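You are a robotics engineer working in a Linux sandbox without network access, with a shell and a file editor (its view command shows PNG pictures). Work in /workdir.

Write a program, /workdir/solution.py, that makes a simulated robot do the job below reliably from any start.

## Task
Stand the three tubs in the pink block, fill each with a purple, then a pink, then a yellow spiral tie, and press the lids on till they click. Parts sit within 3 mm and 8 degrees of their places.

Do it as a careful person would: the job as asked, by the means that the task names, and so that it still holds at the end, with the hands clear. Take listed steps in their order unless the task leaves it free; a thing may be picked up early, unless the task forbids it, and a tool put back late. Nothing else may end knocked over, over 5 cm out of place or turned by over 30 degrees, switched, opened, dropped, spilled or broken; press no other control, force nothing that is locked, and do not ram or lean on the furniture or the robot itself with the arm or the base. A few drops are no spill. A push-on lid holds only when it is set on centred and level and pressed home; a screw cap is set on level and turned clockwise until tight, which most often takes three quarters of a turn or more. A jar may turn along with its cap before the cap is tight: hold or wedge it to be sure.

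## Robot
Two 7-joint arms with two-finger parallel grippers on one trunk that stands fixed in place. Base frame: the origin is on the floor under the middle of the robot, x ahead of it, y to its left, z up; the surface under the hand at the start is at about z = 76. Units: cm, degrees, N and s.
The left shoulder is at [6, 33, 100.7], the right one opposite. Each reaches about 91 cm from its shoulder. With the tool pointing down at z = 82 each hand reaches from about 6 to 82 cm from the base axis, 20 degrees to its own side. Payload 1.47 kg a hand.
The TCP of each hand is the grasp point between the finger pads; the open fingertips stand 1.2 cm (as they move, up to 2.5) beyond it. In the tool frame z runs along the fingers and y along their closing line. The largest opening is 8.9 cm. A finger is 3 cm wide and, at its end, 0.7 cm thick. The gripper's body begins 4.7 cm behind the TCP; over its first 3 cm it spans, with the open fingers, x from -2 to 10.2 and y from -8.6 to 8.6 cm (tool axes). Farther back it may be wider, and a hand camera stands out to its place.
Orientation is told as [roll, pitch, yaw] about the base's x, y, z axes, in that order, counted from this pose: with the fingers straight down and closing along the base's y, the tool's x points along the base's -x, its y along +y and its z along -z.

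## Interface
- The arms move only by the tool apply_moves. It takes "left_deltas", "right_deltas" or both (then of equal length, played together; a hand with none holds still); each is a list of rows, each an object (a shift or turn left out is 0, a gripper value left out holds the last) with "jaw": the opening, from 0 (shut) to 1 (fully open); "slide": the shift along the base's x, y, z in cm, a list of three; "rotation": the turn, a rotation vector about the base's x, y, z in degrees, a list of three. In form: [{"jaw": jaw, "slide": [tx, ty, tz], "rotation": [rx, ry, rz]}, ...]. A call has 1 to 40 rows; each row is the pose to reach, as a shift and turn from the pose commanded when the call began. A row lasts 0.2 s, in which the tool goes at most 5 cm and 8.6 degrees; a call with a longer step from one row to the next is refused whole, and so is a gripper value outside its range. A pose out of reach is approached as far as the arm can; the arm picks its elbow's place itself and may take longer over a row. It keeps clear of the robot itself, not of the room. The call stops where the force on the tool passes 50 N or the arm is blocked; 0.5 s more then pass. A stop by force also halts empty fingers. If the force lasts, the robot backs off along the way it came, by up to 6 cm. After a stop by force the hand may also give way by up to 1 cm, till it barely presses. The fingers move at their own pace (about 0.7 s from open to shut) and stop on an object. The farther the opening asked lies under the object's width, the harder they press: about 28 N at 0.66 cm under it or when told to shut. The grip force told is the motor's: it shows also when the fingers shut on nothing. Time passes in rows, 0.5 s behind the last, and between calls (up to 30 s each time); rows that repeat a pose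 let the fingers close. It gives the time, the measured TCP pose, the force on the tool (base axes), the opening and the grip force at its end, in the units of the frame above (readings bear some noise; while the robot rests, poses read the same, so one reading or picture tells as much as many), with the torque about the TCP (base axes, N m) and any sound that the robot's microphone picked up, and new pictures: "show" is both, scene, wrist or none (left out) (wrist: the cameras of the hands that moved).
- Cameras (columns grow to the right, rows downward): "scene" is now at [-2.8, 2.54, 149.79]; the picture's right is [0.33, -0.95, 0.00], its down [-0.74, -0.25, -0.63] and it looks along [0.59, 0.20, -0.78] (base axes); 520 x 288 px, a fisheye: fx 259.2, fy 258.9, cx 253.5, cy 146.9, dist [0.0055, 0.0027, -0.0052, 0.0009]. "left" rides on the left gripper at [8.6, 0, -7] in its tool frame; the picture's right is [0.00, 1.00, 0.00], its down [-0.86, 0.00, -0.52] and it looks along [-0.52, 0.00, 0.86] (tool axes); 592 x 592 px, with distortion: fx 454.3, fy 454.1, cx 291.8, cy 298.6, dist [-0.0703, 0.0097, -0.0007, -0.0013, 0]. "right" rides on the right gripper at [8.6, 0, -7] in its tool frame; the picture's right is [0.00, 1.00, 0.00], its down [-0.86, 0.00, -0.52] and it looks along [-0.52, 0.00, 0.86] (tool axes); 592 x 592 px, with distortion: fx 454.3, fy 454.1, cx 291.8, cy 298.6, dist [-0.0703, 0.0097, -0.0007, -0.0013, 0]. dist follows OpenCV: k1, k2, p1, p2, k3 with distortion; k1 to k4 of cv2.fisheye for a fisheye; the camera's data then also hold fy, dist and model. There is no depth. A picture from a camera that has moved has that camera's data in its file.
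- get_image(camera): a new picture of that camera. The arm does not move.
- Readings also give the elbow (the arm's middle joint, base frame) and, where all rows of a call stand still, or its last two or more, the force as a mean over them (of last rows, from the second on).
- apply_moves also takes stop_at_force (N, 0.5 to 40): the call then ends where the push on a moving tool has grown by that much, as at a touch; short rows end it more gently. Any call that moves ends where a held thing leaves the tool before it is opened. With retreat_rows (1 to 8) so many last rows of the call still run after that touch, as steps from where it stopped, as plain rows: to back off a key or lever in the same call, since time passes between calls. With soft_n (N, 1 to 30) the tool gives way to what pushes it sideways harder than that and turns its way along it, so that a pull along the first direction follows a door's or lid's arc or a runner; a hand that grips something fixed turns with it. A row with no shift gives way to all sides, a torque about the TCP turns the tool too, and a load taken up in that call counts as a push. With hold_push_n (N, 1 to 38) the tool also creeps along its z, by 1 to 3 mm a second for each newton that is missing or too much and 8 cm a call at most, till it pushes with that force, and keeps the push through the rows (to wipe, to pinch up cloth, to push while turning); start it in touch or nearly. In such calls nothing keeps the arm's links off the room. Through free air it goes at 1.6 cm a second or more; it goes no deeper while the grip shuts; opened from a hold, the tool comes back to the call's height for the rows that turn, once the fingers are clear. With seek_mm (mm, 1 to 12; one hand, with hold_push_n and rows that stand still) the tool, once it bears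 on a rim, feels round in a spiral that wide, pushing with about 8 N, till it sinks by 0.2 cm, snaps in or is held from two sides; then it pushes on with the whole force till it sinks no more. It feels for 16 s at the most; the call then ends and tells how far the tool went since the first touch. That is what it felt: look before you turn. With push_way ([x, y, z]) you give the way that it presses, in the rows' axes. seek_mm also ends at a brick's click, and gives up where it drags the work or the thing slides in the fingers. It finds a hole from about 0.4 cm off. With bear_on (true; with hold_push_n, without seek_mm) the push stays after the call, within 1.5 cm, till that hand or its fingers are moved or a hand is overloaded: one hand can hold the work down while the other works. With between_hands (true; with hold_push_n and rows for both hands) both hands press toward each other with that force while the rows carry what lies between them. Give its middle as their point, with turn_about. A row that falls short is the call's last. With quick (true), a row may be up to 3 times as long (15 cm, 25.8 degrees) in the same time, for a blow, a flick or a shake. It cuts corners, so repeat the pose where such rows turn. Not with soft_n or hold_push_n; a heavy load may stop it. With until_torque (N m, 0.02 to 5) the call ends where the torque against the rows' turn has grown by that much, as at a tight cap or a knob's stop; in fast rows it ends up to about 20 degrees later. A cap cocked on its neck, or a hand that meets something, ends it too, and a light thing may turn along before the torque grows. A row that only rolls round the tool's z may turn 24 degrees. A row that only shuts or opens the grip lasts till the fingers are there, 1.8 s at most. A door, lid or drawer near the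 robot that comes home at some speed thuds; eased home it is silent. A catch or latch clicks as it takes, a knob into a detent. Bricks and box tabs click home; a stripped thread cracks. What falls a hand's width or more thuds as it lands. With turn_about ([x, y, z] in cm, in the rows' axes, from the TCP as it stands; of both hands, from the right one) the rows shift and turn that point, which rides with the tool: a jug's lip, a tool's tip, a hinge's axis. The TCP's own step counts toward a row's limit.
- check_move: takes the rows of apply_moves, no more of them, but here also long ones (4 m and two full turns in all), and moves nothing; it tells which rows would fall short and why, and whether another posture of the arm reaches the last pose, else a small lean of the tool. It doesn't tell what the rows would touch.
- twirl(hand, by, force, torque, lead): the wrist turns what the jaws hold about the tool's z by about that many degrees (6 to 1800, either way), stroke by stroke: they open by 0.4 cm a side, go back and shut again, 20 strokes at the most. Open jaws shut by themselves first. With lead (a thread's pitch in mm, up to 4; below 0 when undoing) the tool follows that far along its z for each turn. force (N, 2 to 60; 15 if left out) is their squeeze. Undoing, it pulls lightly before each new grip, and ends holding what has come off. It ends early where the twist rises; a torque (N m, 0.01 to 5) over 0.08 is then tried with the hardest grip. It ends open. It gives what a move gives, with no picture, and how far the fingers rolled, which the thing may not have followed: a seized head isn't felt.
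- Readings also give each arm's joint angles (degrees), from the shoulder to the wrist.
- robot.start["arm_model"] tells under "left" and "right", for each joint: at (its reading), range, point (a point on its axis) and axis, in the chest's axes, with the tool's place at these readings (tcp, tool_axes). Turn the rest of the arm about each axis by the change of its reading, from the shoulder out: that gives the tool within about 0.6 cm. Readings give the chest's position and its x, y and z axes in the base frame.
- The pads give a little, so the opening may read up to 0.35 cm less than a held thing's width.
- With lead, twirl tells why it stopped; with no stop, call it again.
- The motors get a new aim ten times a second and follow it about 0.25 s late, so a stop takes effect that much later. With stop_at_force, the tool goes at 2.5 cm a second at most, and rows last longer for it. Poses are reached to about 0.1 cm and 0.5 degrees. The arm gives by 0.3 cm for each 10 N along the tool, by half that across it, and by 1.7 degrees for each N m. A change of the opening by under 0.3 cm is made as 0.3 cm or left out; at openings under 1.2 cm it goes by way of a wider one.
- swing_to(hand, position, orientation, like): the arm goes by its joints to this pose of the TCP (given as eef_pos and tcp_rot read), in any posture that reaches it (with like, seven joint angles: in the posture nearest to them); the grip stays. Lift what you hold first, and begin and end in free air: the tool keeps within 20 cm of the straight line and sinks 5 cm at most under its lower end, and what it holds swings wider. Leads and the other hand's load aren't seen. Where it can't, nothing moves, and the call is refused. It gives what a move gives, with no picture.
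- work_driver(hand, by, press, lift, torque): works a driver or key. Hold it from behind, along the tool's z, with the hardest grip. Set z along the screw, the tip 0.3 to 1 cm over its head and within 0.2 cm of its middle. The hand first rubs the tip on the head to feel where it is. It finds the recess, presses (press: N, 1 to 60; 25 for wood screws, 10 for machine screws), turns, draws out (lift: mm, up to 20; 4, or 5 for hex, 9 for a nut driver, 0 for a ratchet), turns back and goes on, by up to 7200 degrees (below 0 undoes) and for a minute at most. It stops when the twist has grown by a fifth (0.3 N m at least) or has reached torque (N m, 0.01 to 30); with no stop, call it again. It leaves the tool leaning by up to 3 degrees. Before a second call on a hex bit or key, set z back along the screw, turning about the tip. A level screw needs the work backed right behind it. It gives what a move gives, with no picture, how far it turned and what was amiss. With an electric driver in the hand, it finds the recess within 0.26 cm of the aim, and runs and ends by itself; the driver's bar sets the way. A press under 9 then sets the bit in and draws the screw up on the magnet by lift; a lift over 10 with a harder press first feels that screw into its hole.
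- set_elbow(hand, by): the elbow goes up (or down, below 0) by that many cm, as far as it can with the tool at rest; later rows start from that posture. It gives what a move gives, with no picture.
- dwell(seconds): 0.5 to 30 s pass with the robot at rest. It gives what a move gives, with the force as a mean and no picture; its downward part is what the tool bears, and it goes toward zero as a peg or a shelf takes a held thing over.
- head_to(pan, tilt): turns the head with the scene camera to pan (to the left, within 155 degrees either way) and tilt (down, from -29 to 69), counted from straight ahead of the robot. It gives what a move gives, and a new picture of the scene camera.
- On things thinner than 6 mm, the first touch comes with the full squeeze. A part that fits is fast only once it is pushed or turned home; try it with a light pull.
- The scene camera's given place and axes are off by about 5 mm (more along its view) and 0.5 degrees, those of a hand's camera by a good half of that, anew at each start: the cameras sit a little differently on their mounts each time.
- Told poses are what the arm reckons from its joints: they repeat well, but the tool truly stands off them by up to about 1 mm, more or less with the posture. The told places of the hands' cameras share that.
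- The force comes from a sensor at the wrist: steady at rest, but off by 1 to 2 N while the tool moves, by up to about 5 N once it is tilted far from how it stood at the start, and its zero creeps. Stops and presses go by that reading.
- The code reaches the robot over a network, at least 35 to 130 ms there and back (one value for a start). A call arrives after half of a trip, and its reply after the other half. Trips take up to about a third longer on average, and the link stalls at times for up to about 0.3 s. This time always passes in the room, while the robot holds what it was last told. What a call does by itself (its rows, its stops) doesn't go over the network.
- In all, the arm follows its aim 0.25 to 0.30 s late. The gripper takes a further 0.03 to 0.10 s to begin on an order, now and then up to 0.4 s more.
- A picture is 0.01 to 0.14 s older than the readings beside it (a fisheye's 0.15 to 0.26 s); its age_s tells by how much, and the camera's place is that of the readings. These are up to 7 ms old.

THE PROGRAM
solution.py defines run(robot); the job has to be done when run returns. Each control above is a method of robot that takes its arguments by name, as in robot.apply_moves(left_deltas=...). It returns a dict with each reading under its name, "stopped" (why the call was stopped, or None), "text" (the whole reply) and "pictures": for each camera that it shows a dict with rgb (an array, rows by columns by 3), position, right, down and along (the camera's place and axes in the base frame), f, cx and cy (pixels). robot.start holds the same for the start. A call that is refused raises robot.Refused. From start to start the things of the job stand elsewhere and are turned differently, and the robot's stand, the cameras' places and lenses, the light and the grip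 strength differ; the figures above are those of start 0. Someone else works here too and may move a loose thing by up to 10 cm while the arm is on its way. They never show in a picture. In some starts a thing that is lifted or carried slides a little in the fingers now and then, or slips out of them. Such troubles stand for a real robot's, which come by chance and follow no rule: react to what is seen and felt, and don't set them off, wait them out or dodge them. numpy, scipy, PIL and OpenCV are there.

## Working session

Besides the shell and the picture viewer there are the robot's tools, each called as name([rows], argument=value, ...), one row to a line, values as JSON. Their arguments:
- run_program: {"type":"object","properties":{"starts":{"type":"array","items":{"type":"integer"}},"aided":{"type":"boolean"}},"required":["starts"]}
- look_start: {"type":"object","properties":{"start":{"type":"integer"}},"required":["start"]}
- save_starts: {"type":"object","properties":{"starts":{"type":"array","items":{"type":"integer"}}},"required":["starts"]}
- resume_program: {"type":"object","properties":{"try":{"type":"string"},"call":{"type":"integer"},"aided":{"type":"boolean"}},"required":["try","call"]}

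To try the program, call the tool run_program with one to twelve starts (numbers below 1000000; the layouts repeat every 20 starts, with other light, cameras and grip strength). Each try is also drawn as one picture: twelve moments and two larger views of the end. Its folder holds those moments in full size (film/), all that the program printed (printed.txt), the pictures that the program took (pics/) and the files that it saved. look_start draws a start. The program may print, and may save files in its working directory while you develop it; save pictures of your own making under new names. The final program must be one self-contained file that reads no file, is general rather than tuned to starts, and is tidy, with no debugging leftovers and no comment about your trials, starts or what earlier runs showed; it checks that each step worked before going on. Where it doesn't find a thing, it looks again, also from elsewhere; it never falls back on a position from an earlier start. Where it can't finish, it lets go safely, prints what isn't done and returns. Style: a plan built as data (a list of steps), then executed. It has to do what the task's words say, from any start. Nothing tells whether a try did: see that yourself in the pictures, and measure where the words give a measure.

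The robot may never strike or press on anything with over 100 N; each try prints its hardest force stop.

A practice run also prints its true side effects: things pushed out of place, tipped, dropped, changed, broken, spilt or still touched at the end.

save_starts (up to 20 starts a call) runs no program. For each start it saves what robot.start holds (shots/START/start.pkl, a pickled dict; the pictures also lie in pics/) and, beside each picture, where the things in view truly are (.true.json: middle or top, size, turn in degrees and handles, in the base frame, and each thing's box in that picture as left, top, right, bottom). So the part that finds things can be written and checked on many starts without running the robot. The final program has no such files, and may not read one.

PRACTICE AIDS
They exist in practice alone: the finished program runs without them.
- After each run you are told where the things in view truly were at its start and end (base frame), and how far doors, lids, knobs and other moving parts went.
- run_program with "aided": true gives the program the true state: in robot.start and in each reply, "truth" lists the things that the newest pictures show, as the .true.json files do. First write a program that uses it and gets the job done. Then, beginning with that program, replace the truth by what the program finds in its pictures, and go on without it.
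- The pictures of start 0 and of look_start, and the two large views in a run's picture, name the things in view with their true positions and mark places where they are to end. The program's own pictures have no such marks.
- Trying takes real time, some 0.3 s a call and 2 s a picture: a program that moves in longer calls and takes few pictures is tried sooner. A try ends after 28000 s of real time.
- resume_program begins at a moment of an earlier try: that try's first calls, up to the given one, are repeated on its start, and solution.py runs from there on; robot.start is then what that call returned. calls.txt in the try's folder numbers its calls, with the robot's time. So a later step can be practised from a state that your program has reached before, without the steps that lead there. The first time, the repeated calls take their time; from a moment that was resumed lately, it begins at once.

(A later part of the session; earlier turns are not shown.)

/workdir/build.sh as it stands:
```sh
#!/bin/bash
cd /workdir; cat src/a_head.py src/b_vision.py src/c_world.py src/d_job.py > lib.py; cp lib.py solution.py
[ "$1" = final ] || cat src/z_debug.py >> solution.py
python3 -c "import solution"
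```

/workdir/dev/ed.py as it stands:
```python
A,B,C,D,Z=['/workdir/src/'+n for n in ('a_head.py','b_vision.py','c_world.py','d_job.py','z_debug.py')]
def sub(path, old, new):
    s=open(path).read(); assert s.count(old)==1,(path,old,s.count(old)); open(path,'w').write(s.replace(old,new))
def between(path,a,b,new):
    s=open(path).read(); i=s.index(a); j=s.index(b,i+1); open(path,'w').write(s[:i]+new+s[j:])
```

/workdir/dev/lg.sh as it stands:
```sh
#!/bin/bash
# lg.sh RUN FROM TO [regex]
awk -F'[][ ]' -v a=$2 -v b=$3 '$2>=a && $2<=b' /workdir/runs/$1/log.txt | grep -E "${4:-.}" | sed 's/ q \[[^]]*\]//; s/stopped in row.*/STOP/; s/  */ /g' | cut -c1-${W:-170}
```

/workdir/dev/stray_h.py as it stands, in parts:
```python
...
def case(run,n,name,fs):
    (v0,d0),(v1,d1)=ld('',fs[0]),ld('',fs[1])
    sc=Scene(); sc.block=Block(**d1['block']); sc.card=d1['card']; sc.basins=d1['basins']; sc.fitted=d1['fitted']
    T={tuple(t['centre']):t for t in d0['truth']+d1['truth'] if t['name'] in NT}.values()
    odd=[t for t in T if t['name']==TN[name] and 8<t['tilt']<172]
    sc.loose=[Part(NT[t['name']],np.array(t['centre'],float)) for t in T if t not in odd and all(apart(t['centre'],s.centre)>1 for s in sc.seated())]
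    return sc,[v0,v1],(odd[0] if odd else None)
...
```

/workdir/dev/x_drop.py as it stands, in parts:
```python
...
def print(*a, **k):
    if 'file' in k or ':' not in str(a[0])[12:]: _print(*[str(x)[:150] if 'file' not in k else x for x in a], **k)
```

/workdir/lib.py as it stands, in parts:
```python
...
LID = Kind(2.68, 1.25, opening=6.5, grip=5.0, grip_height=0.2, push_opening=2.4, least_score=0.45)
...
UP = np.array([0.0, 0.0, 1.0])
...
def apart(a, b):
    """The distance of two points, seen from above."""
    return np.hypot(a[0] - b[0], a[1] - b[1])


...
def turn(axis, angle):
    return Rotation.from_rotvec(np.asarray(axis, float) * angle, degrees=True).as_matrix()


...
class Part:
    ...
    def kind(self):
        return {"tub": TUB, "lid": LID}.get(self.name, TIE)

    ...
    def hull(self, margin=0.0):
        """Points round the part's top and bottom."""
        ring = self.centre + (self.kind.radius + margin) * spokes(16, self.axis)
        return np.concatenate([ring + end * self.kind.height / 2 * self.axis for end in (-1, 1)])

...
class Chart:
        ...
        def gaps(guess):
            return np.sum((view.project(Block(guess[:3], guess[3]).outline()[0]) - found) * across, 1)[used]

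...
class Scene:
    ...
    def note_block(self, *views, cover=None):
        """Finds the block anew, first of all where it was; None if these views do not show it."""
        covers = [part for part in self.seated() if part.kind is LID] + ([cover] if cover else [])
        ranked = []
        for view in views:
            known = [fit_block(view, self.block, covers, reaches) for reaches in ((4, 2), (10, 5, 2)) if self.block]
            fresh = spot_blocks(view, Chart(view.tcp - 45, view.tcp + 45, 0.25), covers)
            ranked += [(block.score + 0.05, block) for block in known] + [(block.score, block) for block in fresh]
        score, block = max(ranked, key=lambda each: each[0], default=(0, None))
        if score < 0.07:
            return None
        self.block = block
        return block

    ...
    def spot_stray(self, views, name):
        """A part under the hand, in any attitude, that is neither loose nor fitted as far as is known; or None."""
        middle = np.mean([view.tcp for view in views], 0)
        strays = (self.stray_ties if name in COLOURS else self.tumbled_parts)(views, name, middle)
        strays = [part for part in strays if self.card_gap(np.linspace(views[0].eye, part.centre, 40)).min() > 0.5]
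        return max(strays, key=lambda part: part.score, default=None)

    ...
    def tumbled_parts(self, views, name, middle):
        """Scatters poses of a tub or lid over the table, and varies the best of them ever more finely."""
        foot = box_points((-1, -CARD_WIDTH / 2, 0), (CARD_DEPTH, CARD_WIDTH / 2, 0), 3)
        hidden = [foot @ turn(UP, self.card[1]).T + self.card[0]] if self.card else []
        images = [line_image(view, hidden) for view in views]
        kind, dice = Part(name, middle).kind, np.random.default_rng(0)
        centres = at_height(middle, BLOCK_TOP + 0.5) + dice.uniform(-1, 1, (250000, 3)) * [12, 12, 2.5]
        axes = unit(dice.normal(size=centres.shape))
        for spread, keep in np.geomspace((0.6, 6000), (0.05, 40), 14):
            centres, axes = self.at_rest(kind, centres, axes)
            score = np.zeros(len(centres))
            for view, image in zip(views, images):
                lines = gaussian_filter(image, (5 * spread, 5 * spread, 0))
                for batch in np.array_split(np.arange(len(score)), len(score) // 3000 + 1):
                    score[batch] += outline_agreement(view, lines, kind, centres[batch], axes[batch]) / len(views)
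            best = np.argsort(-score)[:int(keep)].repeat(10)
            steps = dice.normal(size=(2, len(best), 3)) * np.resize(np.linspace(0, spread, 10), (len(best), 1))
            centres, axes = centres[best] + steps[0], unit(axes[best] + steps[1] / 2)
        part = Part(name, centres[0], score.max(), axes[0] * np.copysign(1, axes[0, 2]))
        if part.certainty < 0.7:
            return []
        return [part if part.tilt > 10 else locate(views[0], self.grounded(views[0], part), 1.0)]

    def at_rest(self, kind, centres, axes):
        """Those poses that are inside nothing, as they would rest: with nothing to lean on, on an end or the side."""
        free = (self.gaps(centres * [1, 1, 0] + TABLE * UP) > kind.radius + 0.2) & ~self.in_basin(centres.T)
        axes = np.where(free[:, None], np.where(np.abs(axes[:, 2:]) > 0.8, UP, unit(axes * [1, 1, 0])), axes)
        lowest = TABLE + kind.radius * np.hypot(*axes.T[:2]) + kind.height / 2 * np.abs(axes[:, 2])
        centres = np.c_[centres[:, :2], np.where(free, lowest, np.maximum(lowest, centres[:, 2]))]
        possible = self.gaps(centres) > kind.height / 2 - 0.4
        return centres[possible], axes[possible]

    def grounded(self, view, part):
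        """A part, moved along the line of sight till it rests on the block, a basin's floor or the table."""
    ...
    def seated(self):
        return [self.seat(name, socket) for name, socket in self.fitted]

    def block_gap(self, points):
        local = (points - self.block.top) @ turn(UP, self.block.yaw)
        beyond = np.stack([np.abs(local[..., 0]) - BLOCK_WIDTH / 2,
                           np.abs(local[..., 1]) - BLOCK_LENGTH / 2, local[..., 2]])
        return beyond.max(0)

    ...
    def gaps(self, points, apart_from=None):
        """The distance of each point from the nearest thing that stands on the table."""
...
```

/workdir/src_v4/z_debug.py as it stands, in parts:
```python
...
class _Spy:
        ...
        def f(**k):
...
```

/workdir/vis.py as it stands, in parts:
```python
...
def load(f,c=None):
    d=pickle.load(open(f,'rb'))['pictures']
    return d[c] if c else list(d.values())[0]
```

```bash
cd /workdir; cp -r src src_v5; python3 - <<'E'
import sys; sys.path.insert(0,'dev')
from ed import *
sub(C,"""        hidden = [foot @ turn(UP, self.card[1]).T + self.card[0]] if self.card else []
""","""        hidden = [foot @ turn(UP, self.card[1]).T + self.card[0]] if self.card else []
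        hidden += [part.hull(0.1) for part in self.loose + self.seated() if part.kind is LID]
""")
sub(C,"""        possible = self.gaps(centres) > kind.height / 2 - 0.4
""","""        possible = self.gaps(centres) > kind.height / 2 - 0.4
        for lid in self.seated_lids():
            possible &= apart(centres.T, lid.centre) > LID.radius
""")
sub(C,"""        covers = [part for part in self.seated() if part.kind is LID] + ([cover] if cover else [])
""","""        covers = self.seated_lids() + ([cover] if cover else [])
""")
sub(C,"""    def block_gap(self, points):
""","""    def seated_lids(self):
        return [part for part in self.seated() if part.kind is LID]

    def block_gap(self, points):
""")
E
./build.sh; cat dev/rv.py; cat > /tmp/t1.py <<'E'
import sys,glob,re; sys.path.insert(0,'/workdir/dev')
from stray_h import *
from multiprocessing import Pool
def one(x):
    run,n,line=x
    fs=[f for f in sorted(glob.glob(f'/workdir/runs/{run}/v*.pkl')) if int(f[-8:-4])<=n][-2:]
    sc,views,t=case('',0,'lid',fs)
    d=pickle.load(open(fs[1],'rb')); d0=pickle.load(open(fs[0],'rb'))
    T={tuple(t['centre']):t['tilt'] for t in d['truth']+d0['truth'] if t['name']=='tub lid' and all(apart(t['centre'],s.centre)>1 for s in sc.seated_lids())}
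    mid=np.mean([v.tcp for v in views],0)
    sc.loose=[p for p in sc.loose if p.name!='lid' or apart(p.centre,mid)>15]
    p=sc.spot_stray(views,'lid')
    return f"{run} {n} {line[:60]} => {p and (p.centre.round(1),round(p.score,2),round(p.tilt))} true {[(c,t) for c,t in T.items() if apart(c,mid)<16]}"
X=[]
for run in sorted(glob.glob('/workdir/runs/026_*')):
    for l in open(run+'/log.txt'):
        m=re.match(r'\[(\d+) \S+ spot_stray -> (<lid.*|None)',l)
        if m and int(m[1])>330: X.append((run.split('/')[-1],int(m[1]),m[2]))
with Pool(2) as P:
    for r in P.imap(one,X): print(r,flush=True)
E
python3 /tmp/t1.py | cut -c1-230
```

```text
import sys; sys.path.insert(0,'/workdir')
from lib import *
import pickle,glob
np.set_printoptions(precision=2,suppress=True,linewidth=170)
def ld(run,n):
    f=glob.glob(f'/workdir/runs/{run}*/v{n:04d}.pkl')[0] if not isinstance(n,str) else n
    d=pickle.load(open(f,'rb')); d['fitted']=[(n,SOCKETS[2-k] if isinstance(k,int) else k) for n,k in d['fitted']]; return View(d['pic'],d['opening'],d['mount'],d['balance']),d
def draw(im,v,pts,c=(0,255,0),S=1):
    for p in v.project(pts): cv2.circle(im,(int(round((p[0]+.5)*S*16-8)),int(round((p[1]+.5)*S*16-8))),16,c,-1,cv2.LINE_AA,4)
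def show(run,ns,out='/tmp/m.png',cols=3,scale=0.75):
    from mont import mont
    ims=[]
    for n in ns:
        im=ld(run,n)[1]['pic']['rgb'].copy(); cv2.putText(im,str(n),(5,25),0,0.9,(255,255,0),2); ims.append(im)
    mont(ims,out,cols,scale)
if __name__=='__main__':
    ns=[int(a) for a in sys.argv[2:]]; show(sys.argv[1],ns,cols=min(len(ns),3) if len(ns)<7 else 4,scale=0.75 if len(ns)<7 else 0.55)
026_start242 423 <lid [48.85  8.74 77.93] s0.54 t31.3 err[ 0.05 -0.06  0.03]  => (array([48.8,  8.7, 77.9]), np.float64(0.54), 31) true [((48.8, 8.8, 77.9), 30)]
026_start242 440 <lid [43.36 15.12 76.62] s0.87 t0.0 err[0.06 0.02 0.03] ttil => (array([43.3, 15.1, 76.6]), 0.87, 0) true [((32.5, 24.7, 76.6), 0), ((32.7, 15.2, 76.6), 0), ((43.3, 15.1, 76.6), 0)]
026_start242 487 <lid [54.62 15.89 80.57] s0.54 t44.6 err[ 0.02 -0.01  0.07]  => (array([54.6, 15.9, 80.6]), np.float64(0.55), 42) true [((54.6, 15.9, 80.5), 15)]
026_start242 504 <lid [42.47 15.32 76.62] s0.87 t0.0 err[0.07 0.02 0.03] ttil => (array([42.5, 15.3, 76.6]), 0.87, 0) true [((32.5, 24.7, 76.6), 0), ((42.4, 15.3, 76.6), 0)]
026_start242 551 <lid [50.3  24.14 77.9 ] s0.58 t11.9 err[0.   0.04 0.1 ] tti => (array([50.3, 24.1, 77.9]), np.float64(0.58), 12) true [((50.3, 24.1, 77.8), 27)]
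026_start242 568 <lid [42.79 14.85 76.62] s0.86 t0.0 err[-0.01 -0.05  0.03] t => (array([42.8, 14.8, 76.6]), 0.86, 0) true [((42.8, 14.9, 76.6), 0)]
026_start243 334 <lid [47.77  9.64 78.41] s0.60 t45.9 err[-0.13  0.04  0.11]  => (array([47.8,  9.6, 78.4]), np.float64(0.6), 46) true [((47.9, 9.6, 78.3), 44)]
026_start243 347 <lid [43.83 16.12 76.62] s0.88 t0.0 err[-0.17  0.12  0.03] t => (array([43.8, 16.1, 76.6]), 0.88, 0) true [((31.9, 27.3, 76.6), 0), ((27.9, 15.4, 76.6), 0), ((44.0, 16.0, 76.6), 0)]
026_start243 394 <lid [45.37 18.29 76.62] s0.88 t0.0 err[-0.13  0.09  0.03] t => (array([45.4, 18.3, 76.6]), 0.88, 0) true [((45.5, 18.2, 76.6), 0)]
026_start243 443 <lid [47.61 25.85 78.26] s0.61 t41.9 err[-0.09  0.05  0.06]  => (array([47.6, 25.9, 78.2]), np.float64(0.61), 41) true [((47.7, 25.8, 78.2), 39)]
026_start243 460 <lid [40.55 16.9  76.62] s0.87 t0.0 err[-0.05  0.1   0.03] t => (array([40.5, 16.9, 76.6]), 0.86, 0) true [((40.6, 16.8, 76.6), 0)]
026_start246 379 <lid [45.75  5.96 76.62] s0.90 t0.0 err[-0.15  0.06  0.03] t => (array([45.7,  6. , 76.6]), 0.9, 0) true [((45.9, 5.9, 76.6), 0)]
026_start246 428 <lid [57.55  4.3  80.87] s0.39 t13.6 err[-0.35  0.2   0.77]  => (array([48.2, 11.8, 76.6]), 0.81, 0) true [((48.4, 11.8, 76.6), 180)]
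026_start246 445 <lid [48.35 11.68 76.62] s0.67 t0.0 err[-0.15 -0.02  0.03] t => (array([48.3, 11.7, 76.6]), 0.67, 0) true [((34.1, 23.6, 76.6), 0), ((48.5, 11.7, 76.6), 180), ((40.8, 10.3, 78.7), 82)]
026_start246 468 <lid [46.66 11.06 76.62] s0.75 t0.0 err[-0.14  0.06  0.03] t => (array([46.7, 11.1, 76.6]), 0.75, 0) true [((46.8, 11.0, 76.6), 180), ((39.4, 9.6, 78.7), 82)]
026_start246 489 <lid [45.44 11.52 76.62] s0.79 t0.0 err[-0.16 -0.08  0.03] t => (array([45.5, 11.4, 77.4]), np.float64(0.55), 17) true [((45.6, 11.6, 76.6), 180), ((39.1, 9.3, 78.7), 82)]
026_start246 510 <lid [45.42 11.54 76.62] s0.76 t0.0 err[-0.18 -0.06  0.03] t => (array([45.4, 11.5, 76.6]), 0.77, 0) true [((45.6, 11.6, 76.6), 180), ((38.9, 7.4, 78.8), 80)]
026_start246 540 <lid [45.64 13.24 76.62] s0.81 t0.0 err[-0.06 -0.06  0.03] t => (array([45.6, 13.2, 76.6]), 0.81, 0) true [((45.7, 13.3, 76.6), 0), ((38.1, 7.1, 78.7), 82)]
026_start246 587 <lid [57.64 12.31 80.92] s0.36 t13.6 err[-0.36  0.21  0.92]  => None true [((47.6, 19.7, 76.6), 180)]
026_start246 608 <lid [47.49 19.72 76.62] s0.88 t0.0 err[-0.11  0.02  0.03] t => (array([47.5, 19.7, 76.6]), 0.88, 0) true [((47.6, 19.7, 76.6), 180), ((45.8, 11.4, 79.4), 0), ((38.1, 7.1, 78.7), 82)]
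026_start246 642 None => (array([43.9, 18.1, 76.6]), 0.52, 0) true [((44.0, 18.2, 76.6), 180), ((44.8, 14.5, 78.8), 81), ((38.1, 7.1, 78.7), 82)]
026_start246 647 <lid [43.97 18.16 76.62] s0.68 t0.0 err[-0.03 -0.04  0.03] t => (array([44. , 18.2, 76.6]), 0.67, 0) true [((44.0, 18.2, 76.6), 180), ((44.8, 14.5, 78.8), 81), ((38.1, 7.1, 78.7), 82)]
026_start246 660 <lid [37.76  6.67 78.68] s0.37 t90.0 err[-0.34 -0.43 -0.02]  => (array([37.8,  6.3, 79. ]), np.float64(0.4), 87) true [((38.1, 7.1, 78.7), 82)]
026_start246 677 <lid [43.87 18.18 76.62] s0.86 t0.0 err[-0.13 -0.02  0.03] t => (array([43.9, 18.2, 76.6]), 0.87, 0) true [((44.0, 18.2, 76.6), 180), ((51.6, 15.2, 78.7), 83), ((46.1, 11.4, 78.7), 82)]
026_start246 690 <lid [43.93 18.18 76.62] s0.89 t0.0 err[-0.07 -0.02  0.03] t => (array([43.9, 18.2, 76.6]), 0.89, 0) true [((44.0, 18.2, 76.6), 180), ((46.2, 11.1, 78.8), 81)]
026_start246 725 <lid [45.58 12.99 76.62] s0.84 t0.0 err[-0.12 -0.11  0.03] t => (array([45.6, 13. , 76.6]), 0.84, 0) true [((45.7, 13.1, 76.6), 0), ((52.5, 14.9, 78.7), 83), ((50.7, 6.1, 78.8), 81)]
026_start248 607 <lid [50.23 -2.04 76.62] s0.89 t0.0 err[-0.07 -0.14  0.03] t => (array([50.2, -2. , 76.6]), 0.89, 0) true [((50.3, -1.9, 76.6), 180)]
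026_start248 637 <lid [42.4  18.23 76.62] s0.87 t0.0 err[-0.   -0.07  0.03] t => (array([42.4, 18.3, 76.6]), 0.87, 0) true [((42.4, 18.3, 76.6), 0)]
026_start248 685 <lid [48.29 15.87 78.57] s0.60 t52.5 err[-0.01 -0.03  0.07]  => (array([48.3, 15.9, 78.6]), np.float64(0.61), 53) true [((48.3, 15.9, 78.5), 50)]
026_start248 702 <lid [43.79 18.67 76.62] s0.84 t0.0 err[-0.11  0.07  0.03] t => (array([43.8, 18.7, 76.6]), 0.84, 0) true [((26.8, 28.3, 76.6), 0), ((43.9, 18.6, 76.6), 0)]
026_start248 715 <lid [39.99 14.26 76.62] s0.89 t0.0 err[-0.01 -0.04  0.03] t => (array([40. , 14.3, 76.6]), 0.89, 0) true [((26.8, 28.3, 76.6), 0), ((40.0, 14.3, 76.6), 0)]
026_start248 762 <lid [49.15 23.2  78.24] s0.60 t41.2 err[-0.05  0.    0.04]  => (array([49.1, 23.2, 78.3]), np.float64(0.6), 42) true [((49.2, 23.2, 78.2), 40)]
026_start248 779 <lid [40.6  19.13 76.62] s0.89 t0.0 err[-0.    0.03  0.03] t => (array([40.6, 19.1, 76.6]), 0.89, 0) true [((40.6, 19.1, 76.6), 0)]
026_start252 676 <lid [41.3  -1.47 76.62] s0.76 t0.0 err[-0.    0.23  0.03] t => (array([41.3, -1.4, 76.6]), 0.76, 0) true [((41.3, -1.7, 76.6), 0)]
026_start252 762 <lid [56.36 14.   80.33] s0.37 t14.2 err[-0.14  0.1   0.33]  => (array([56.4, 14. , 80.3]), np.float64(0.36), 14) true [((56.5, 13.9, 80.0), 33)]
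026_start252 781 <lid [48.16 10.81 76.62] s0.84 t0.0 err[-0.04  0.11  0.03] t => (array([48.2, 10.8, 76.6]), 0.84, 0) true [((48.2, 10.7, 76.6), 0)]
026_start252 832 <lid [52.59 21.02 78.41] s0.57 t46.2 err[-0.11  0.12  0.11]  => (array([52.6, 21. , 78.4]), np.float64(0.56), 46) true [((52.7, 20.9, 78.3), 42)]
026_start252 849 <lid [48.53 10.69 76.62] s0.84 t0.0 err[-0.07  0.19  0.03] t => (array([48.5, 10.7, 76.6]), 0.84, 0) true [((48.6, 10.5, 76.6), 0)]
026_start253 343 <lid [50.78 10.33 78.24] s0.68 t41.1 err[-0.02 -0.07  0.04]  => (array([50.8, 10.3, 78.2]), np.float64(0.68), 41) true [((50.8, 10.4, 78.2), 39)]
026_start253 360 <lid [42.23 15.35 76.62] s0.86 t0.0 err[ 0.03 -0.05  0.03] t => (array([42.2, 15.4, 76.6]), 0.86, 0) true [((29.2, 15.6, 76.6), 0), ((42.2, 15.4, 76.6), 0)]
026_start253 407 <lid [48.38 17.02 77.96] s0.63 t32.4 err[-0.02 -0.08 -0.04]  => (array([48.4, 17. , 78. ]), np.float64(0.62), 32) true [((48.4, 17.1, 78.0), 33)]
026_start253 424 <lid [43.16 15.64 76.62] s0.87 t0.0 err[-0.04 -0.06  0.03] t => (array([43.2, 15.6, 76.6]), 0.87, 0) true [((43.2, 15.7, 76.6), 0)]
026_start253 476 <lid [53.24 18.85 80.82] s0.41 t13.4 err[-0.16  0.05  0.72]  => (array([42. , 23.4, 76.6]), 0.82, 0) true [((42.0, 23.5, 76.6), 180)]
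026_start253 493 <lid [42.02 23.45 76.62] s0.85 t0.0 err[ 0.02 -0.05  0.03] t => (array([42. , 23.5, 76.6]), 0.85, 0) true [((42.0, 23.5, 76.6), 180), ((42.7, 15.4, 79.5), 0)]
026_start253 523 None => None true [((41.4, 19.4, 78.7), 98), ((42.4, 18.3, 78.7), 82)]
026_start253 528 None => None true [((41.4, 19.4, 78.7), 98), ((42.4, 18.3, 78.7), 82)]
026_start253 533 None => None true []
026_start253 538 None => (array([41.5, 19.3, 78.7]), np.float64(0.57), 84) true [((41.4, 19.4, 78.7), 98), ((42.4, 18.3, 78.7), 82)]
026_start253 543 None => None true []
026_start253 569 None => None true [((41.4, 19.4, 78.7), 98), ((42.4, 18.3, 78.7), 82)]
026_start253 574 None => (array([41.4, 19.5, 78.8]), np.float64(0.32), 74) true [((41.4, 19.4, 78.7), 98), ((42.4, 18.3, 78.7), 82)]
026_start253 579 None => None true []
026_start253 584 None => (array([41.5, 19.3, 78.9]), np.float64(0.6), 84) true [((41.4, 19.4, 78.7), 98), ((42.4, 18.3, 78.7), 82)]
026_start253 589 None => None true []
026_start253 615 None => None true [((41.4, 19.4, 78.7), 98), ((42.4, 18.3, 78.7), 82)]
026_start253 620 None => None true [((41.4, 19.4, 78.7), 98), ((42.4, 18.3, 78.7), 82)]
026_start253 625 None => None true []
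026_start253 630 <lid [41.47 19.33 78.82] s0.57 t84.1 err[ 0.07 -0.07  0.12]  => (array([41.5, 19.3, 79. ]), np.float64(0.57), 83) true [((41.4, 19.4, 78.7), 98), ((42.4, 18.3, 78.7), 82)]
026_start253 647 <lid [43.95  5.15 76.62] s0.90 t0.0 err[ 0.05 -0.05  0.03] t => (array([44. ,  5.1, 76.6]), 0.89, 0) true [((43.9, 5.2, 76.6), 180), ((41.2, 17.8, 78.7), 82)]
026_start253 677 <lid [47.45  5.85 76.62] s0.91 t0.0 err[-0.05 -0.05  0.03] t => (array([47.5,  5.8, 76.6]), 0.9, 0) true [((47.5, 5.9, 76.6), 0), ((41.2, 17.8, 78.7), 82)]
```

```bash
cd /workdir; ./build.sh && cat dev/x_drop.py >> solution.py && echo "_P.update(tie=0.15, tub=0.2)" >> solution.py; du -sh runs; df -h . | tail -1
```

```text
13G	runs
/dev/vda        252G   14G   68G  17% /
```

run_program(starts=[246,253,254,255,257,259,261,264], aided=true)

```text
start 246: the program ran to its end; ended at 935 s after 542 calls; force stops 0; side effects: none; picture: runs/027_start246/film.png
truly, at the start (base frame, cm): counter display block middle [57.9, 11.9, 77.0], turned -91.0 degrees; tie tub middle [48.8, 12.2, 77.8], turned -101.0 degrees; spiral hair tie middle [54.2, 41.4, 76.9], turned 95.0 degrees; spiral hair tie middle [45.9, -17.1, 76.9], turned 103.0 degrees; tie tub middle [60.1, -7.6, 77.8], turned 11.0 degrees; spiral hair tie middle [35.7, -21.3, 76.9], turned 126.0 degrees; spiral hair tie middle [47.5, 42.4, 76.9], turned 152.0 degrees; spiral hair tie middle [46.4, -23.9, 76.9], turned 160.0 degrees; tie tub middle [43.1, -1.4, 77.8], turned -57.0 degrees; spiral hair tie middle [40.1, -26.5, 76.9], turned -177.0 degrees; spiral hair tie middle [39.3, -15.5, 76.9], turned -160.0 degrees; tub lid middle [34.1, 23.6, 76.6], turned -29.0 degrees; tub lid middle [46.9,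 21.6, 76.6], turned 89.0 degrees; tub lid middle [37.3, 10.6, 76.6], turned 155.0 degrees; second spiral tie basin middle [41.5, -20.9, 79.0], turned -94.0 degrees; first spiral tie basin middle [51.5, 46.5, 79.0], turned -85.0 degrees
truly, at the end (base frame, cm): counter display block middle [58.0, 11.9, 77.0], turned -90.0 degrees; tie tub middle [57.9, 19.6, 78.4], turned -101.0 degrees; tie tub middle [58.1, 4.0, 78.4], turned 13.0 degrees; tie tub middle [58.0, 11.8, 78.4], turned -91.0 degrees; spiral hair tie middle [57.8, 19.6, 77.5], turned 146.0 degrees; tub lid middle [57.9, 19.6, 80.0], turned -24.0 degrees; tub lid middle [58.0, 11.8, 80.0], turned 173.0 degrees; tub lid middle [58.1, 4.0, 80.1], turned 154.0 degrees; spiral hair tie middle [46.3, 49.1, 76.9], turned 95.0 degrees; first spiral tie basin middle [51.5, 46.5, 79.0], turned -85.0 degrees
All three tubs are filled and closed.
tilts [('tie', 78.4, 180)]

start 253: the program ran to its end; ended at 739 s after 468 calls; force stops 0; side effects: none; picture: runs/027_start253/film.png
truly, at the start (base frame, cm): counter display block middle [53.4, 18.9, 77.0], turned -73.0 degrees; tie tub middle [36.0, 25.2, 77.8], turned -90.0 degrees; spiral hair tie middle [46.1, 43.5, 76.9], turned 90.0 degrees; spiral hair tie middle [41.3, -11.2, 76.9], turned 106.0 degrees; tie tub middle [38.4, 16.1, 77.8], turned -89.0 degrees; spiral hair tie middle [31.4, -16.1, 76.9], turned 129.0 degrees; spiral hair tie middle [39.5, 45.1, 76.9], turned 147.0 degrees; spiral hair tie middle [42.3, -17.9, 76.9], turned 163.0 degrees; tie tub middle [55.3, -4.1, 77.8], turned 27.0 degrees; spiral hair tie middle [49.7, 49.3, 76.9], turned 170.0 degrees; spiral hair tie middle [36.2, -21.0, 76.9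], turned -174.0 degrees; spiral hair tie middle [34.6, -10.0, 76.9], turned -157.0 degrees; tub lid middle [25.8, 30.2, 76.6], turned -130.0 degrees; tub lid middle [29.2, 15.6, 76.6], turned 103.0 degrees; tub lid middle [29.9, 7.2, 76.6], turned 87.0 degrees; second spiral tie basin middle [37.2, -15.2, 79.0], turned -91.0 degrees
truly, at the end (base frame, cm): counter display block middle [53.4, 18.9, 77.0], turned -73.0 degrees; tie tub middle [51.2, 26.2, 78.4], turned -86.0 degrees; tie tub middle [53.5, 18.8, 78.4], turned -89.0 degrees; spiral hair tie middle [55.7, 11.4, 77.5], turned 139.0 degrees; tie tub middle [55.7, 11.3, 78.4], turned 28.0 degrees; tub lid middle [51.2, 26.2, 80.0], turned -137.0 degrees; tub lid middle [53.5, 18.8, 80.0], turned 114.0 degrees; tub lid middle [55.7, 11.4, 80.1], turned 79.0 degrees; first spiral tie basin middle [43.9, 48.9, 79.0], turned -90.0 degrees; spiral hair tie middle [39.0, 51.9, 76.9], turned 90.0 degrees
All three tubs are filled and closed.
tilts [('tie', 78.4, 180)]

start 254: the program ran to its end; ended at 977 s after 585 calls; force stops 0; side effects: none; picture: runs/027_start254/film.png
truly, at the start (base frame, cm): counter display block middle [63.7, 15.7, 77.0], turned -91.0 degrees; tie tub middle [47.6, 24.2, 77.8], turned -63.0 degrees; spiral hair tie middle [61.1, 42.5, 76.9], turned 89.0 degrees; spiral hair tie middle [58.8, -13.3, 76.9], turned 109.0 degrees; spiral hair tie middle [60.4, 53.5, 76.9], turned 123.0 degrees; tie tub middle [47.9, 16.6, 77.8], turned 73.0 degrees; spiral hair tie middle [49.2, -18.7, 76.9], turned 132.0 degrees; spiral hair tie middle [54.4, 44.2, 76.9], turned 146.0 degrees; spiral hair tie middle [60.2, -20.0, 76.9], turned 166.0 degrees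; tie tub middle [52.8, 6.3, 77.8], turned -119.0 degrees; spiral hair tie middle [64.7, 48.2, 76.9], turned 169.0 degrees; spiral hair tie middle [54.2, -23.4, 76.9], turned -171.0 degrees; spiral hair tie middle [52.1, -12.5, 76.9], turned -154.0 degrees; tub lid middle [39.3, 35.8, 76.6], turned 158.0 degrees; tub lid middle [35.4, 18.2, 76.6], turned 101.0 degrees; tub lid middle [35.6, 0.6, 76.6], turned 90.0 degrees
truly, at the end (base frame, cm): counter display block middle [63.7, 15.7, 77.0], turned -91.0 degrees; tie tub middle [63.8, 23.4, 78.4], turned -61.0 degrees; tie tub middle [63.9, 15.7, 78.4], turned 38.0 degrees; tie tub middle [63.7, 7.8, 78.4], turned -120.0 degrees; tub lid middle [63.8, 23.4, 80.1], turned 140.0 degrees; tub lid middle [63.9, 15.7, 80.0], turned 92.0 degrees; tub lid middle [63.7, 7.8, 80.0], turned 87.0 degrees; spiral hair tie middle [54.0, 51.0, 76.9], turned 89.0 degrees; first spiral tie basin middle [58.9, 47.9, 79.0], turned -91.0 degrees
All three tubs are filled and closed.
tilts [('tie', 77.5, 180), ('tie', 78.4, 180)]

start 255: the program ran to its end; ended at 939 s after 645 calls; force stops 0; side effects: none; picture: runs/027_start255/film.png
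truly, at the start (base frame, cm): counter display block middle [51.9, 14.0, 77.0], turned 106.0 degrees; tie tub middle [39.4, 23.4, 77.8], turned -93.0 degrees; spiral hair tie middle [42.2, 39.9, 76.9], turned 101.0 degrees; spiral hair tie middle [47.5, -9.8, 76.9], turned 112.0 degrees; spiral hair tie middle [39.1, 50.5, 76.9], turned 135.0 degrees; tie tub middle [38.4, 15.4, 77.8], turned -118.0 degrees; spiral hair tie middle [38.1, -15.6, 76.9], turned 135.0 degrees; spiral hair tie middle [35.3, 40.1, 76.9], turned 158.0 degrees; spiral hair tie middle [49.1, -16.5, 76.9], turned 169.0 degrees; tie tub middle [39.0, 5.8, 77.8], turned -100.0 degrees; spiral hair tie middle [44.5, 46.4, 76.9], turned -179.0 degrees; spiral hair tie middle [43.3, -20.0, 76.9], turned -168.0 degrees; spiral hair tie middle [40.7, -9.3, 76.9], turned -151.0 degrees; tub lid middle [28.2, 26.1, 76.6], turned 90.0 degrees; tub lid middle [30.4, 14.9, 76.6], turned 84.0 degrees; tub lid middle [27.7, 5.5, 76.6], turned -82.0 degrees
truly, at the end (base frame, cm): counter display block middle [52.0, 13.9, 77.0], turned 106.0 degrees; tie tub middle [49.8, 21.3, 78.4], turned -88.0 degrees; spiral hair tie middle [51.9, 13.9, 77.5], turned -3.0 degrees; spiral hair tie middle [51.9, 14.0, 78.4], turned 65.0 degrees; spiral hair tie middle [49.8, 21.4, 79.3], turned 64.0 degrees; tie tub middle [52.0, 13.8, 78.4], turned -119.0 degrees; spiral hair tie middle [54.2, 6.4, 77.5], turned 132.0 degrees; spiral hair tie middle [49.8, 21.4, 78.4], turned 127.0 degrees; spiral hair tie middle [54.2, 6.4, 79.3], turned -164.0 degrees; tie tub middle [54.2, 6.3, 78.4], turned -97.0 degrees; spiral hair tie middle [49.8, 21.3, 77.5], turned 6.0 degrees; spiral hair tie middle [54.1, 6.4,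 78.4], turned -108.0 degrees; spiral hair tie middle [51.9, 14.0, 79.3], turned 98.0 degrees; tub lid middle [28.2, 26.1, 76.6], turned 90.0 degrees; tub lid middle [30.4, 14.9, 76.6], turned 84.0 degrees; tub lid middle [47.2, 6.1, 77.6], turned -116.0 degrees
Not done: set a lid on the right tub; press the right lid home; set a lid on the middle tub; press the middle lid home; set a lid on the left tub; pre
tilts [('lid', 77.6, 22)]

start 257: the program ran to its end; ended at 806 s after 488 calls; force stops 0; side effects: none; picture: runs/027_start257/film.png
truly, at the start (base frame, cm): counter display block middle [55.8, 18.3, 77.0], turned -83.0 degrees; tie tub middle [60.3, 43.2, 77.8], turned -61.0 degrees; spiral hair tie middle [43.0, 48.4, 76.9], turned 87.0 degrees; spiral hair tie middle [45.1, -6.4, 76.9], turned 117.0 degrees; spiral hair tie middle [42.6, 59.4, 76.9], turned 121.0 degrees; tie tub middle [45.4, 16.2, 77.8], turned 53.0 degrees; spiral hair tie middle [36.2, -12.9, 76.9], turned 140.0 degrees; spiral hair tie middle [36.4, 50.3, 76.9], turned 144.0 degrees; spiral hair tie middle [47.3, -12.8, 76.9], turned 174.0 degrees; tie tub middle [63.6, 0.2, 77.8], turned 173.0 degrees; spiral hair tie middle [46.8, 54.0, 76.9], turned 167.0 degrees; spiral hair tie middle [41.8, -16.9, 76.9], turned -163.0 degrees; spiral hair tie middle [38.3, -6.4, 76.9], turned -146.0 degrees; tub lid middle [30.7, 31.9, 76.6], turned -21.0 degrees; tub lid middle [43.0, 28.0, 76.6], turned 154.0 degrees; tub lid middle [33.0, 12.7, 76.6], turned -144.0 degrees
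truly, at the end (base frame, cm): counter display block middle [55.9, 18.2, 77.0], turned -83.0 degrees; tie tub middle [54.9, 25.9, 78.4], turned -81.0 degrees; tie tub middle [55.9, 18.2, 78.4], turned 53.0 degrees; spiral hair tie middle [56.8, 10.6, 77.5], turned 127.0 degrees; tie tub middle [56.8, 10.5, 78.4], turned 175.0 degrees; tub lid middle [54.9, 25.9, 80.0], turned -22.0 degrees; tub lid middle [55.9, 18.2, 80.0], turned 163.0 degrees; tub lid middle [56.8, 10.5, 80.0], turned -161.0 degrees; first spiral tie basin middle [41.0, 53.9, 79.0], turned -93.0 degrees; spiral hair tie middle [36.2, 57.1, 76.9], turned 87.0 degrees
All three tubs are filled and closed.
tilts []

start 259: the program ran to its end; ended at 801 s after 498 calls; force stops 0; side effects: none; picture: runs/027_start259/film.png
truly, at the start (base frame, cm): counter display block middle [51.4, 13.9, 77.0], turned -82.0 degrees; tie tub middle [40.6, 20.1, 77.8], turned -75.0 degrees; spiral hair tie middle [38.0, 36.9, 76.9], turned 98.0 degrees; spiral hair tie middle [39.2, -11.3, 76.9], turned 121.0 degrees; spiral hair tie middle [35.6, 47.7, 76.9], turned 132.0 degrees; tie tub middle [31.2, 24.2, 77.8], turned 91.0 degrees; spiral hair tie middle [30.9, -18.5, 76.9], turned 144.0 degrees; spiral hair tie middle [31.2, 37.5, 76.9], turned 155.0 degrees; spiral hair tie middle [41.8, -17.6, 76.9], turned 178.0 degrees; tie tub middle [37.5, 4.2, 77.8], turned -36.0 degrees; spiral hair tie middle [40.7, 43.2, 76.9], turned 178.0 degrees; spiral hair tie middle [36.7, -22.1, 76.9], turned -159.0 degrees; spiral hair tie middle [32.4, -11.9, 76.9], turned -142.0 degrees; tub lid middle [54.4, 36.7, 76.6], turned -78.0 degrees; tub lid middle [27.7, 15.0, 76.6], turned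 180.0 degrees; tub lid middle [28.8, 6.0, 76.6], turned 73.0 degrees
truly, at the end (base frame, cm): counter display block middle [51.3, 13.9, 77.0], turned -82.0 degrees; tie tub middle [51.4, 13.9, 78.4], turned -52.0 degrees; tie tub middle [50.2, 21.6, 78.4], turned 59.0 degrees; spiral hair tie middle [52.3, 6.1, 77.5], turned 129.0 degrees; tie tub middle [52.5, 6.1, 78.4], turned -36.0 degrees; tub lid middle [50.2, 21.6, 80.0], turned 177.0 degrees; tub lid middle [51.4, 13.9, 80.0], turned 173.0 degrees; tub lid middle [52.5, 6.2, 80.1], turned 69.0 degrees; first spiral tie basin middle [35.0, 41.9, 79.0], turned -82.0 degrees
All three tubs are filled and closed.
tilts []

start 261: the program ran to its end; ended at 791 s after 476 calls; force stops 0; side effects: none; picture: runs/027_start261/film.png
truly, at the start (base frame, cm): counter display block middle [55.7, 14.2, 77.0], turned -88.0 degrees; tie tub middle [40.5, 28.8, 77.8], turned 19.0 degrees; spiral hair tie middle [48.3, 40.0, 76.9], turned 91.0 degrees; spiral hair tie middle [47.2, -8.3, 76.9], turned 104.0 degrees; spiral hair tie middle [47.1, 51.0, 76.9], turned 125.0 degrees; tie tub middle [45.1, 15.3, 77.8], turned -45.0 degrees; spiral hair tie middle [37.1, -12.7, 76.9], turned 127.0 degrees; spiral hair tie middle [41.6, 41.5, 76.9], turned 148.0 degrees; spiral hair tie middle [47.9, -15.1, 76.9], turned 161.0 degrees; tie tub middle [71.8, -12.3, 77.8], turned 10.0 degrees; spiral hair tie middle [51.7, 46.0, 76.9], turned 171.0 degrees; spiral hair tie middle [41.7, -17.8, 76.9], turned -176.0 degrees; spiral hair tie middle [40.5, -6.8, 76.9], turned -159.0 degrees; tub lid middle [31.0, 27.4, 76.6], turned -69.0 degrees; tub lid middle [30.8, 13.8, 76.6], turned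 75.0 degrees; tub lid middle [34.7, 5.7, 76.6], turned -85.0 degrees
truly, at the end (base frame, cm): counter display block middle [55.7, 14.1, 77.0], turned -88.0 degrees; tie tub middle [55.3, 21.9, 78.4], turned -15.0 degrees; tie tub middle [55.6, 14.2, 78.4], turned -45.0 degrees; tie tub middle [55.9, 6.4, 78.4], turned 86.0 degrees; tub lid middle [55.3, 21.9, 80.1], turned -73.0 degrees; tub lid middle [55.6, 14.2, 80.0], turned 80.0 degrees; tub lid middle [55.9, 6.4, 80.0], turned -60.0 degrees; spiral hair tie middle [41.1, 48.1, 76.9], turned 91.0 degrees; first spiral tie basin middle [46.1, 45.1, 79.0], turned -89.0 degrees
All three tubs are filled and closed.
tilts []

start 264: the program ran to its end; ended at 931 s after 552 calls; force stops 0; side effects: none; picture: runs/027_start264/film.png
truly, at the start (base frame, cm): counter display block middle [54.8, 19.6, 77.0], turned -91.0 degrees; tie tub middle [45.1, 25.2, 77.8], turned 125.0 degrees; spiral hair tie middle [48.1, 42.4, 76.9], turned 88.0 degrees; spiral hair tie middle [49.1, -7.2, 76.9], turned 98.0 degrees; tie tub middle [34.1, 14.2, 77.8], turned -64.0 degrees; spiral hair tie middle [38.6, -10.7, 76.9], turned 121.0 degrees; spiral hair tie middle [41.5, 44.1, 76.9], turned 145.0 degrees; spiral hair tie middle [49.2, -14.0, 76.9], turned 155.0 degrees; tie tub middle [42.6, 15.8, 77.8], turned 81.0 degrees; spiral hair tie middle [51.8, 48.1, 76.9], turned 168.0 degrees; spiral hair tie middle [42.7, -16.2, 76.9], turned 178.0 degrees; spiral hair tie middle [42.6, -5.1, 76.9], turned -165.0 degrees; tub lid middle [35.8, 25.2, 76.6], turned -54.0 degrees; tub lid middle [26.3, 35.0, 76.6], turned 178.0 degrees; tub lid middle [25.7, 14.7, 76.6], turned 9.0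 degrees; second spiral tie basin middle [44.4, -10.6, 79.0], turned -99.0 degrees
truly, at the end (base frame, cm): counter display block middle [54.8, 19.6, 77.0], turned -91.0 degrees; tie tub middle [55.0, 27.4, 78.4], turned 130.0 degrees; tie tub middle [54.6, 11.8, 78.4], turned -66.0 degrees; tie tub middle [54.8, 19.7, 78.4], turned 83.0 degrees; tub lid middle [54.8, 19.7, 80.1], turned -66.0 degrees; tub lid middle [55.0, 27.4, 80.0], turned 13.0 degrees; tub lid middle [54.6, 11.8, 80.0], turned -1.0 degrees; spiral hair tie middle [41.2, 50.9, 76.9], turned 88.0 degrees; first spiral tie basin middle [46.0, 47.8, 79.0], turned -92.0 degrees
All three tubs are filled and closed.
tilts []
```

```bash
cd /workdir; W=190 dev/lg.sh 027_start255 300 9000 'DROP|stray|salvage|roll_over|upside|!! |choose|find_again' | tail -50 | cut -c1-170
```

```text
[522 783.9] !! pick it is no longer where it was seen
[522 783.9] !! put_in it is no longer where it was seen
[530 789.9] spot_stray -> <lid [47.23 6.48 76.62] s0.52 t0.0 err[ 0.23 0.38 -0.97] ttilt 22>
[533 800.2] upside_down -> False
[533 800.2] choose -> <lid [47.23 6.48 76.62] s0.52 t0.0 err[ 0.23 0.38 -0.97] ttilt 22>
[536 801.5] !! find_again it is no longer where it was seen
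[536 801.5] !! pick it is no longer where it was seen
[536 801.5] !! put_in it is no longer where it was seen
[544 807.4] spot_stray -> <lid [47.22 6.47 76.62] s0.52 t0.0 err[ 0.12 0.37 -0.97] ttilt 22>
[547 817.3] upside_down -> False
[547 817.3] choose -> <lid [47.22 6.47 76.62] s0.52 t0.0 err[ 0.12 0.37 -0.97] ttilt 22>
[550 818.7] !! find_again it is no longer where it was seen
[550 818.7] !! pick it is no longer where it was seen
[550 818.7] !! put_in it is no longer where it was seen
[558 824.8] spot_stray -> <lid [47.54 6.58 76.62] s0.50 t0.0 err[ 0.44 0.48 -0.97] ttilt 22>
[561 835.1] upside_down -> False
[561 835.1] choose -> <lid [47.54 6.58 76.62] s0.50 t0.0 err[ 0.44 0.48 -0.97] ttilt 22>
[564 836.5] !! find_again it is no longer where it was seen
[564 836.5] !! pick it is no longer where it was seen
[564 836.5] !! put_in it is no longer where it was seen
[572 842.4] spot_stray -> <lid [47.24 6.45 76.62] s0.50 t0.0 err[ 0.14 0.35 -0.97] ttilt 22>
[575 852.1] upside_down -> False
[575 852.1] choose -> <lid [47.24 6.45 76.62] s0.50 t0.0 err[ 0.14 0.35 -0.97] ttilt 22>
[578 853.5] !! find_again it is no longer where it was seen
[578 853.5] !! pick it is no longer where it was seen
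[578 853.5] !! put_in it is no longer where it was seen
[586 859.5] spot_stray -> <lid [47.23 6.51 76.62] s0.52 t0.0 err[ 0.13 0.41 -0.97] ttilt 22>
[589 869.9] upside_down -> False
[589 869.9] choose -> <lid [47.23 6.51 76.62] s0.52 t0.0 err[ 0.13 0.41 -0.97] ttilt 22>
[592 871.3] !! find_again it is no longer where it was seen
[592 871.3] !! pick it is no longer where it was seen
[592 871.3] !! put_in it is no longer where it was seen
[600 877.3] spot_stray -> <lid [47.26 6.45 76.62] s0.52 t0.0 err[ 0.16 0.35 -0.97] ttilt 22>
[603 887.0] upside_down -> False
[603 887.0] choose -> <lid [47.26 6.45 76.62] s0.52 t0.0 err[ 0.16 0.35 -0.97] ttilt 22>
[606 888.4] !! find_again it is no longer where it was seen
[606 888.4] !! pick it is no longer where it was seen
[606 888.4] !! put_in it is no longer where it was seen
[614 894.5] spot_stray -> <lid [47.21 6.44 76.62] s0.52 t0.0 err[ 0.11 0.34 -0.97] ttilt 22>
[617 904.7] upside_down -> False
[617 904.7] choose -> <lid [47.21 6.44 76.62] s0.52 t0.0 err[ 0.11 0.34 -0.97] ttilt 22>
[620 906.1] !! find_again it is no longer where it was seen
[620 906.1] !! pick it is no longer where it was seen
[620 906.1] !! put_in it is no longer where it was seen
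[630 914.2] spot_stray -> <lid [47.33 6.4 76.62] s0.52 t0.0 err[ 0.23 0.3 -0.97] ttilt 22>
[633 924.3] upside_down -> False
[633 924.3] choose -> <lid [47.33 6.4 76.62] s0.52 t0.0 err[ 0.23 0.3 -0.97] ttilt 22>
[636 925.7] !! find_again it is no longer where it was seen
[636 925.7] !! pick it is no longer where it was seen
[636 925.7] !! put_in it is no longer where it was seen
```

```bash
cd /workdir; W=190 dev/lg.sh 027_start255 280 345 'DROP|stray|salvage|roll_over|upside|!! |choose|find_again| mv ' | tail -34 | cut -c1-170; python3 dev/rv.py 027_start255 528 530 536
```

```text
[311 513.3] !! put_in it is no longer where it was seen
[312 515.4] mv l 5 [27.6, 5.61, 87.92] [-0.4, -0.2, 14.3] F [-0.1, -0.4, -0.1] o 6.44 0.1 
[313 516.6] mv l 3 [27.66, 5.59, 95.97] [-0.3, 0.0, 14.3] F [0.0, -0.3, 0.2] o 8.88 0.0 
[314 516.6] choose -> <lid [23.87 -2.21 76.62] s0.93 t0.0 err[-0.03 -0.01 0.03] ttilt 0>
[316 519.4] mv l 4 [23.75, -2.22, 86.36] [-0.3, -0.1, 14.9] F [0.0, -0.3, 0.4] o 6.44 0.0 
[317 519.4] find_again -> <lid [23.92 -2.15 76.62] s0.91 t0.0 err[0.02 0.05 0.03] ttilt 0>
[318 523.1] mv l 13 [23.93, -2.19, 81.15] [-0.4, -0.1, 14.9] F [0.0, -0.4, 0.4] o 6.47 0.0 
[319 523.1] find_again -> <lid [23.95 -2.16 76.62] s0.91 t0.0 err[0.05 0.04 0.03] ttilt 0>
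[320 525.7] mv l 8 [23.94, -2.15, 78.36] [-0.4, -0.1, 14.9] F [0.0, -0.3, 0.3] o 6.47 0.1 
[321 527.4] mv l 2 [23.93, -2.14, 78.35] [-0.4, -0.1, 14.9] F [0.0, -0.4, 0.2] o 5.4 14.1 
[322 528.5] mv l 2 [24.01, -2.19, 79.88] [-0.4, -0.1, 14.9] F [-0.2, -0.5, 0.0] o 5.4 14.1 
[323 532.8] mv l 15 [52.07, 6.12, 85.73] [-0.2, 0.1, 17.0] F [0.0, -0.5, 0.2] o 6.1 0.1 
[324 533.9] mv l 1 [52.02, 6.05, 85.7] [-0.2, 0.1, 17.0] F [-0.2, -0.5, 0.2] o 5.03 0.0 
[324 533.9] DROP lid ('lid', 'right') [48.1 5. 85.7]
[324 533.9] !! line_up it slipped out of the fingers
[324 533.9] !! put_in it slipped out of the fingers
[325 535.0] mv l 2 [52.03, 6.06, 87.93] [-0.2, 0.1, 17.0] F [0.2, -0.4, -0.2] o 5.03 0.0 
[326 536.2] mv l 3 [52.08, 6.06, 95.98] [-0.2, 0.0, 17.0] F [-0.1, -0.3, 0.3] o 8.88 0.0 
[329 538.1] mv l 2 [51.13, 2.14, 95.96] [-0.2, 0.1, 17.0] F [0.0, -0.5, 0.3] o 8.88 0.0 
[331 539.5] mv l 3 [49.09, 8.84, 95.95] [-0.2, 0.1, 17.1] F [-0.1, -0.4, 0.5] o 8.88 0.0 
[332 539.5] spot_stray -> <lid [48.34 6.45 76.62] s0.58 t0.0 err[ 0.14 0.35 -1.28] ttilt 29>
[333 547.2] mv l 5 [48.34, 6.43, 81.73] [-0.2, -0.3, 17.0] F [0.2, 0.3, 2.7] o 0.0 22.2 
[334 548.4] mv l 11 [48.36, 6.44, 81.72] [-0.3, -0.5, 17.1] F [0.0, -0.3, 1.4] o 0.0 21.7 STOP
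[335 549.5] mv l 2 [48.31, 6.43, 81.75] [0.1, 0.3, 17.1] F [0.4, -0.5, 3.2] o 0.0 21.5 
[335 549.5] upside_down -> False
[335 549.5] choose -> <lid [48.34 6.45 76.62] s0.58 t0.0 err[ 0.14 0.35 -1.28] ttilt 29>
[337 551.4] mv l 2 [47.83, 6.38, 86.38] [0.1, 0.4, 17.8] F [-0.1, -0.5, 0.4] o 6.51 0.1 
[338 551.4] !! find_again it is no longer where it was seen
[338 551.4] !! pick it is no longer where it was seen
[338 551.4] !! put_in it is no longer where it was seen
[339 553.0] mv l 2 [47.78, 6.39, 87.96] [0.1, 0.4, 17.8] F [-0.2, -0.4, 0.0] o 6.51 0.0 
[340 554.2] mv l 3 [47.83, 6.35, 96.05] [0.1, 0.3, 17.8] F [-0.1, -0.4, 0.2] o 8.88 0.1 
[343 555.9] mv l 2 [46.93, 2.34, 95.96] [0.2, 0.4, 17.8] F [0.0, -0.5, 0.4] o 8.88 0.0 
[345 557.3] mv l 3 [44.77, 9.01, 96.0] [0.1, 0.4, 17.8] F [0.1, -0.5, 0.3] o 8.88 0.0 
```

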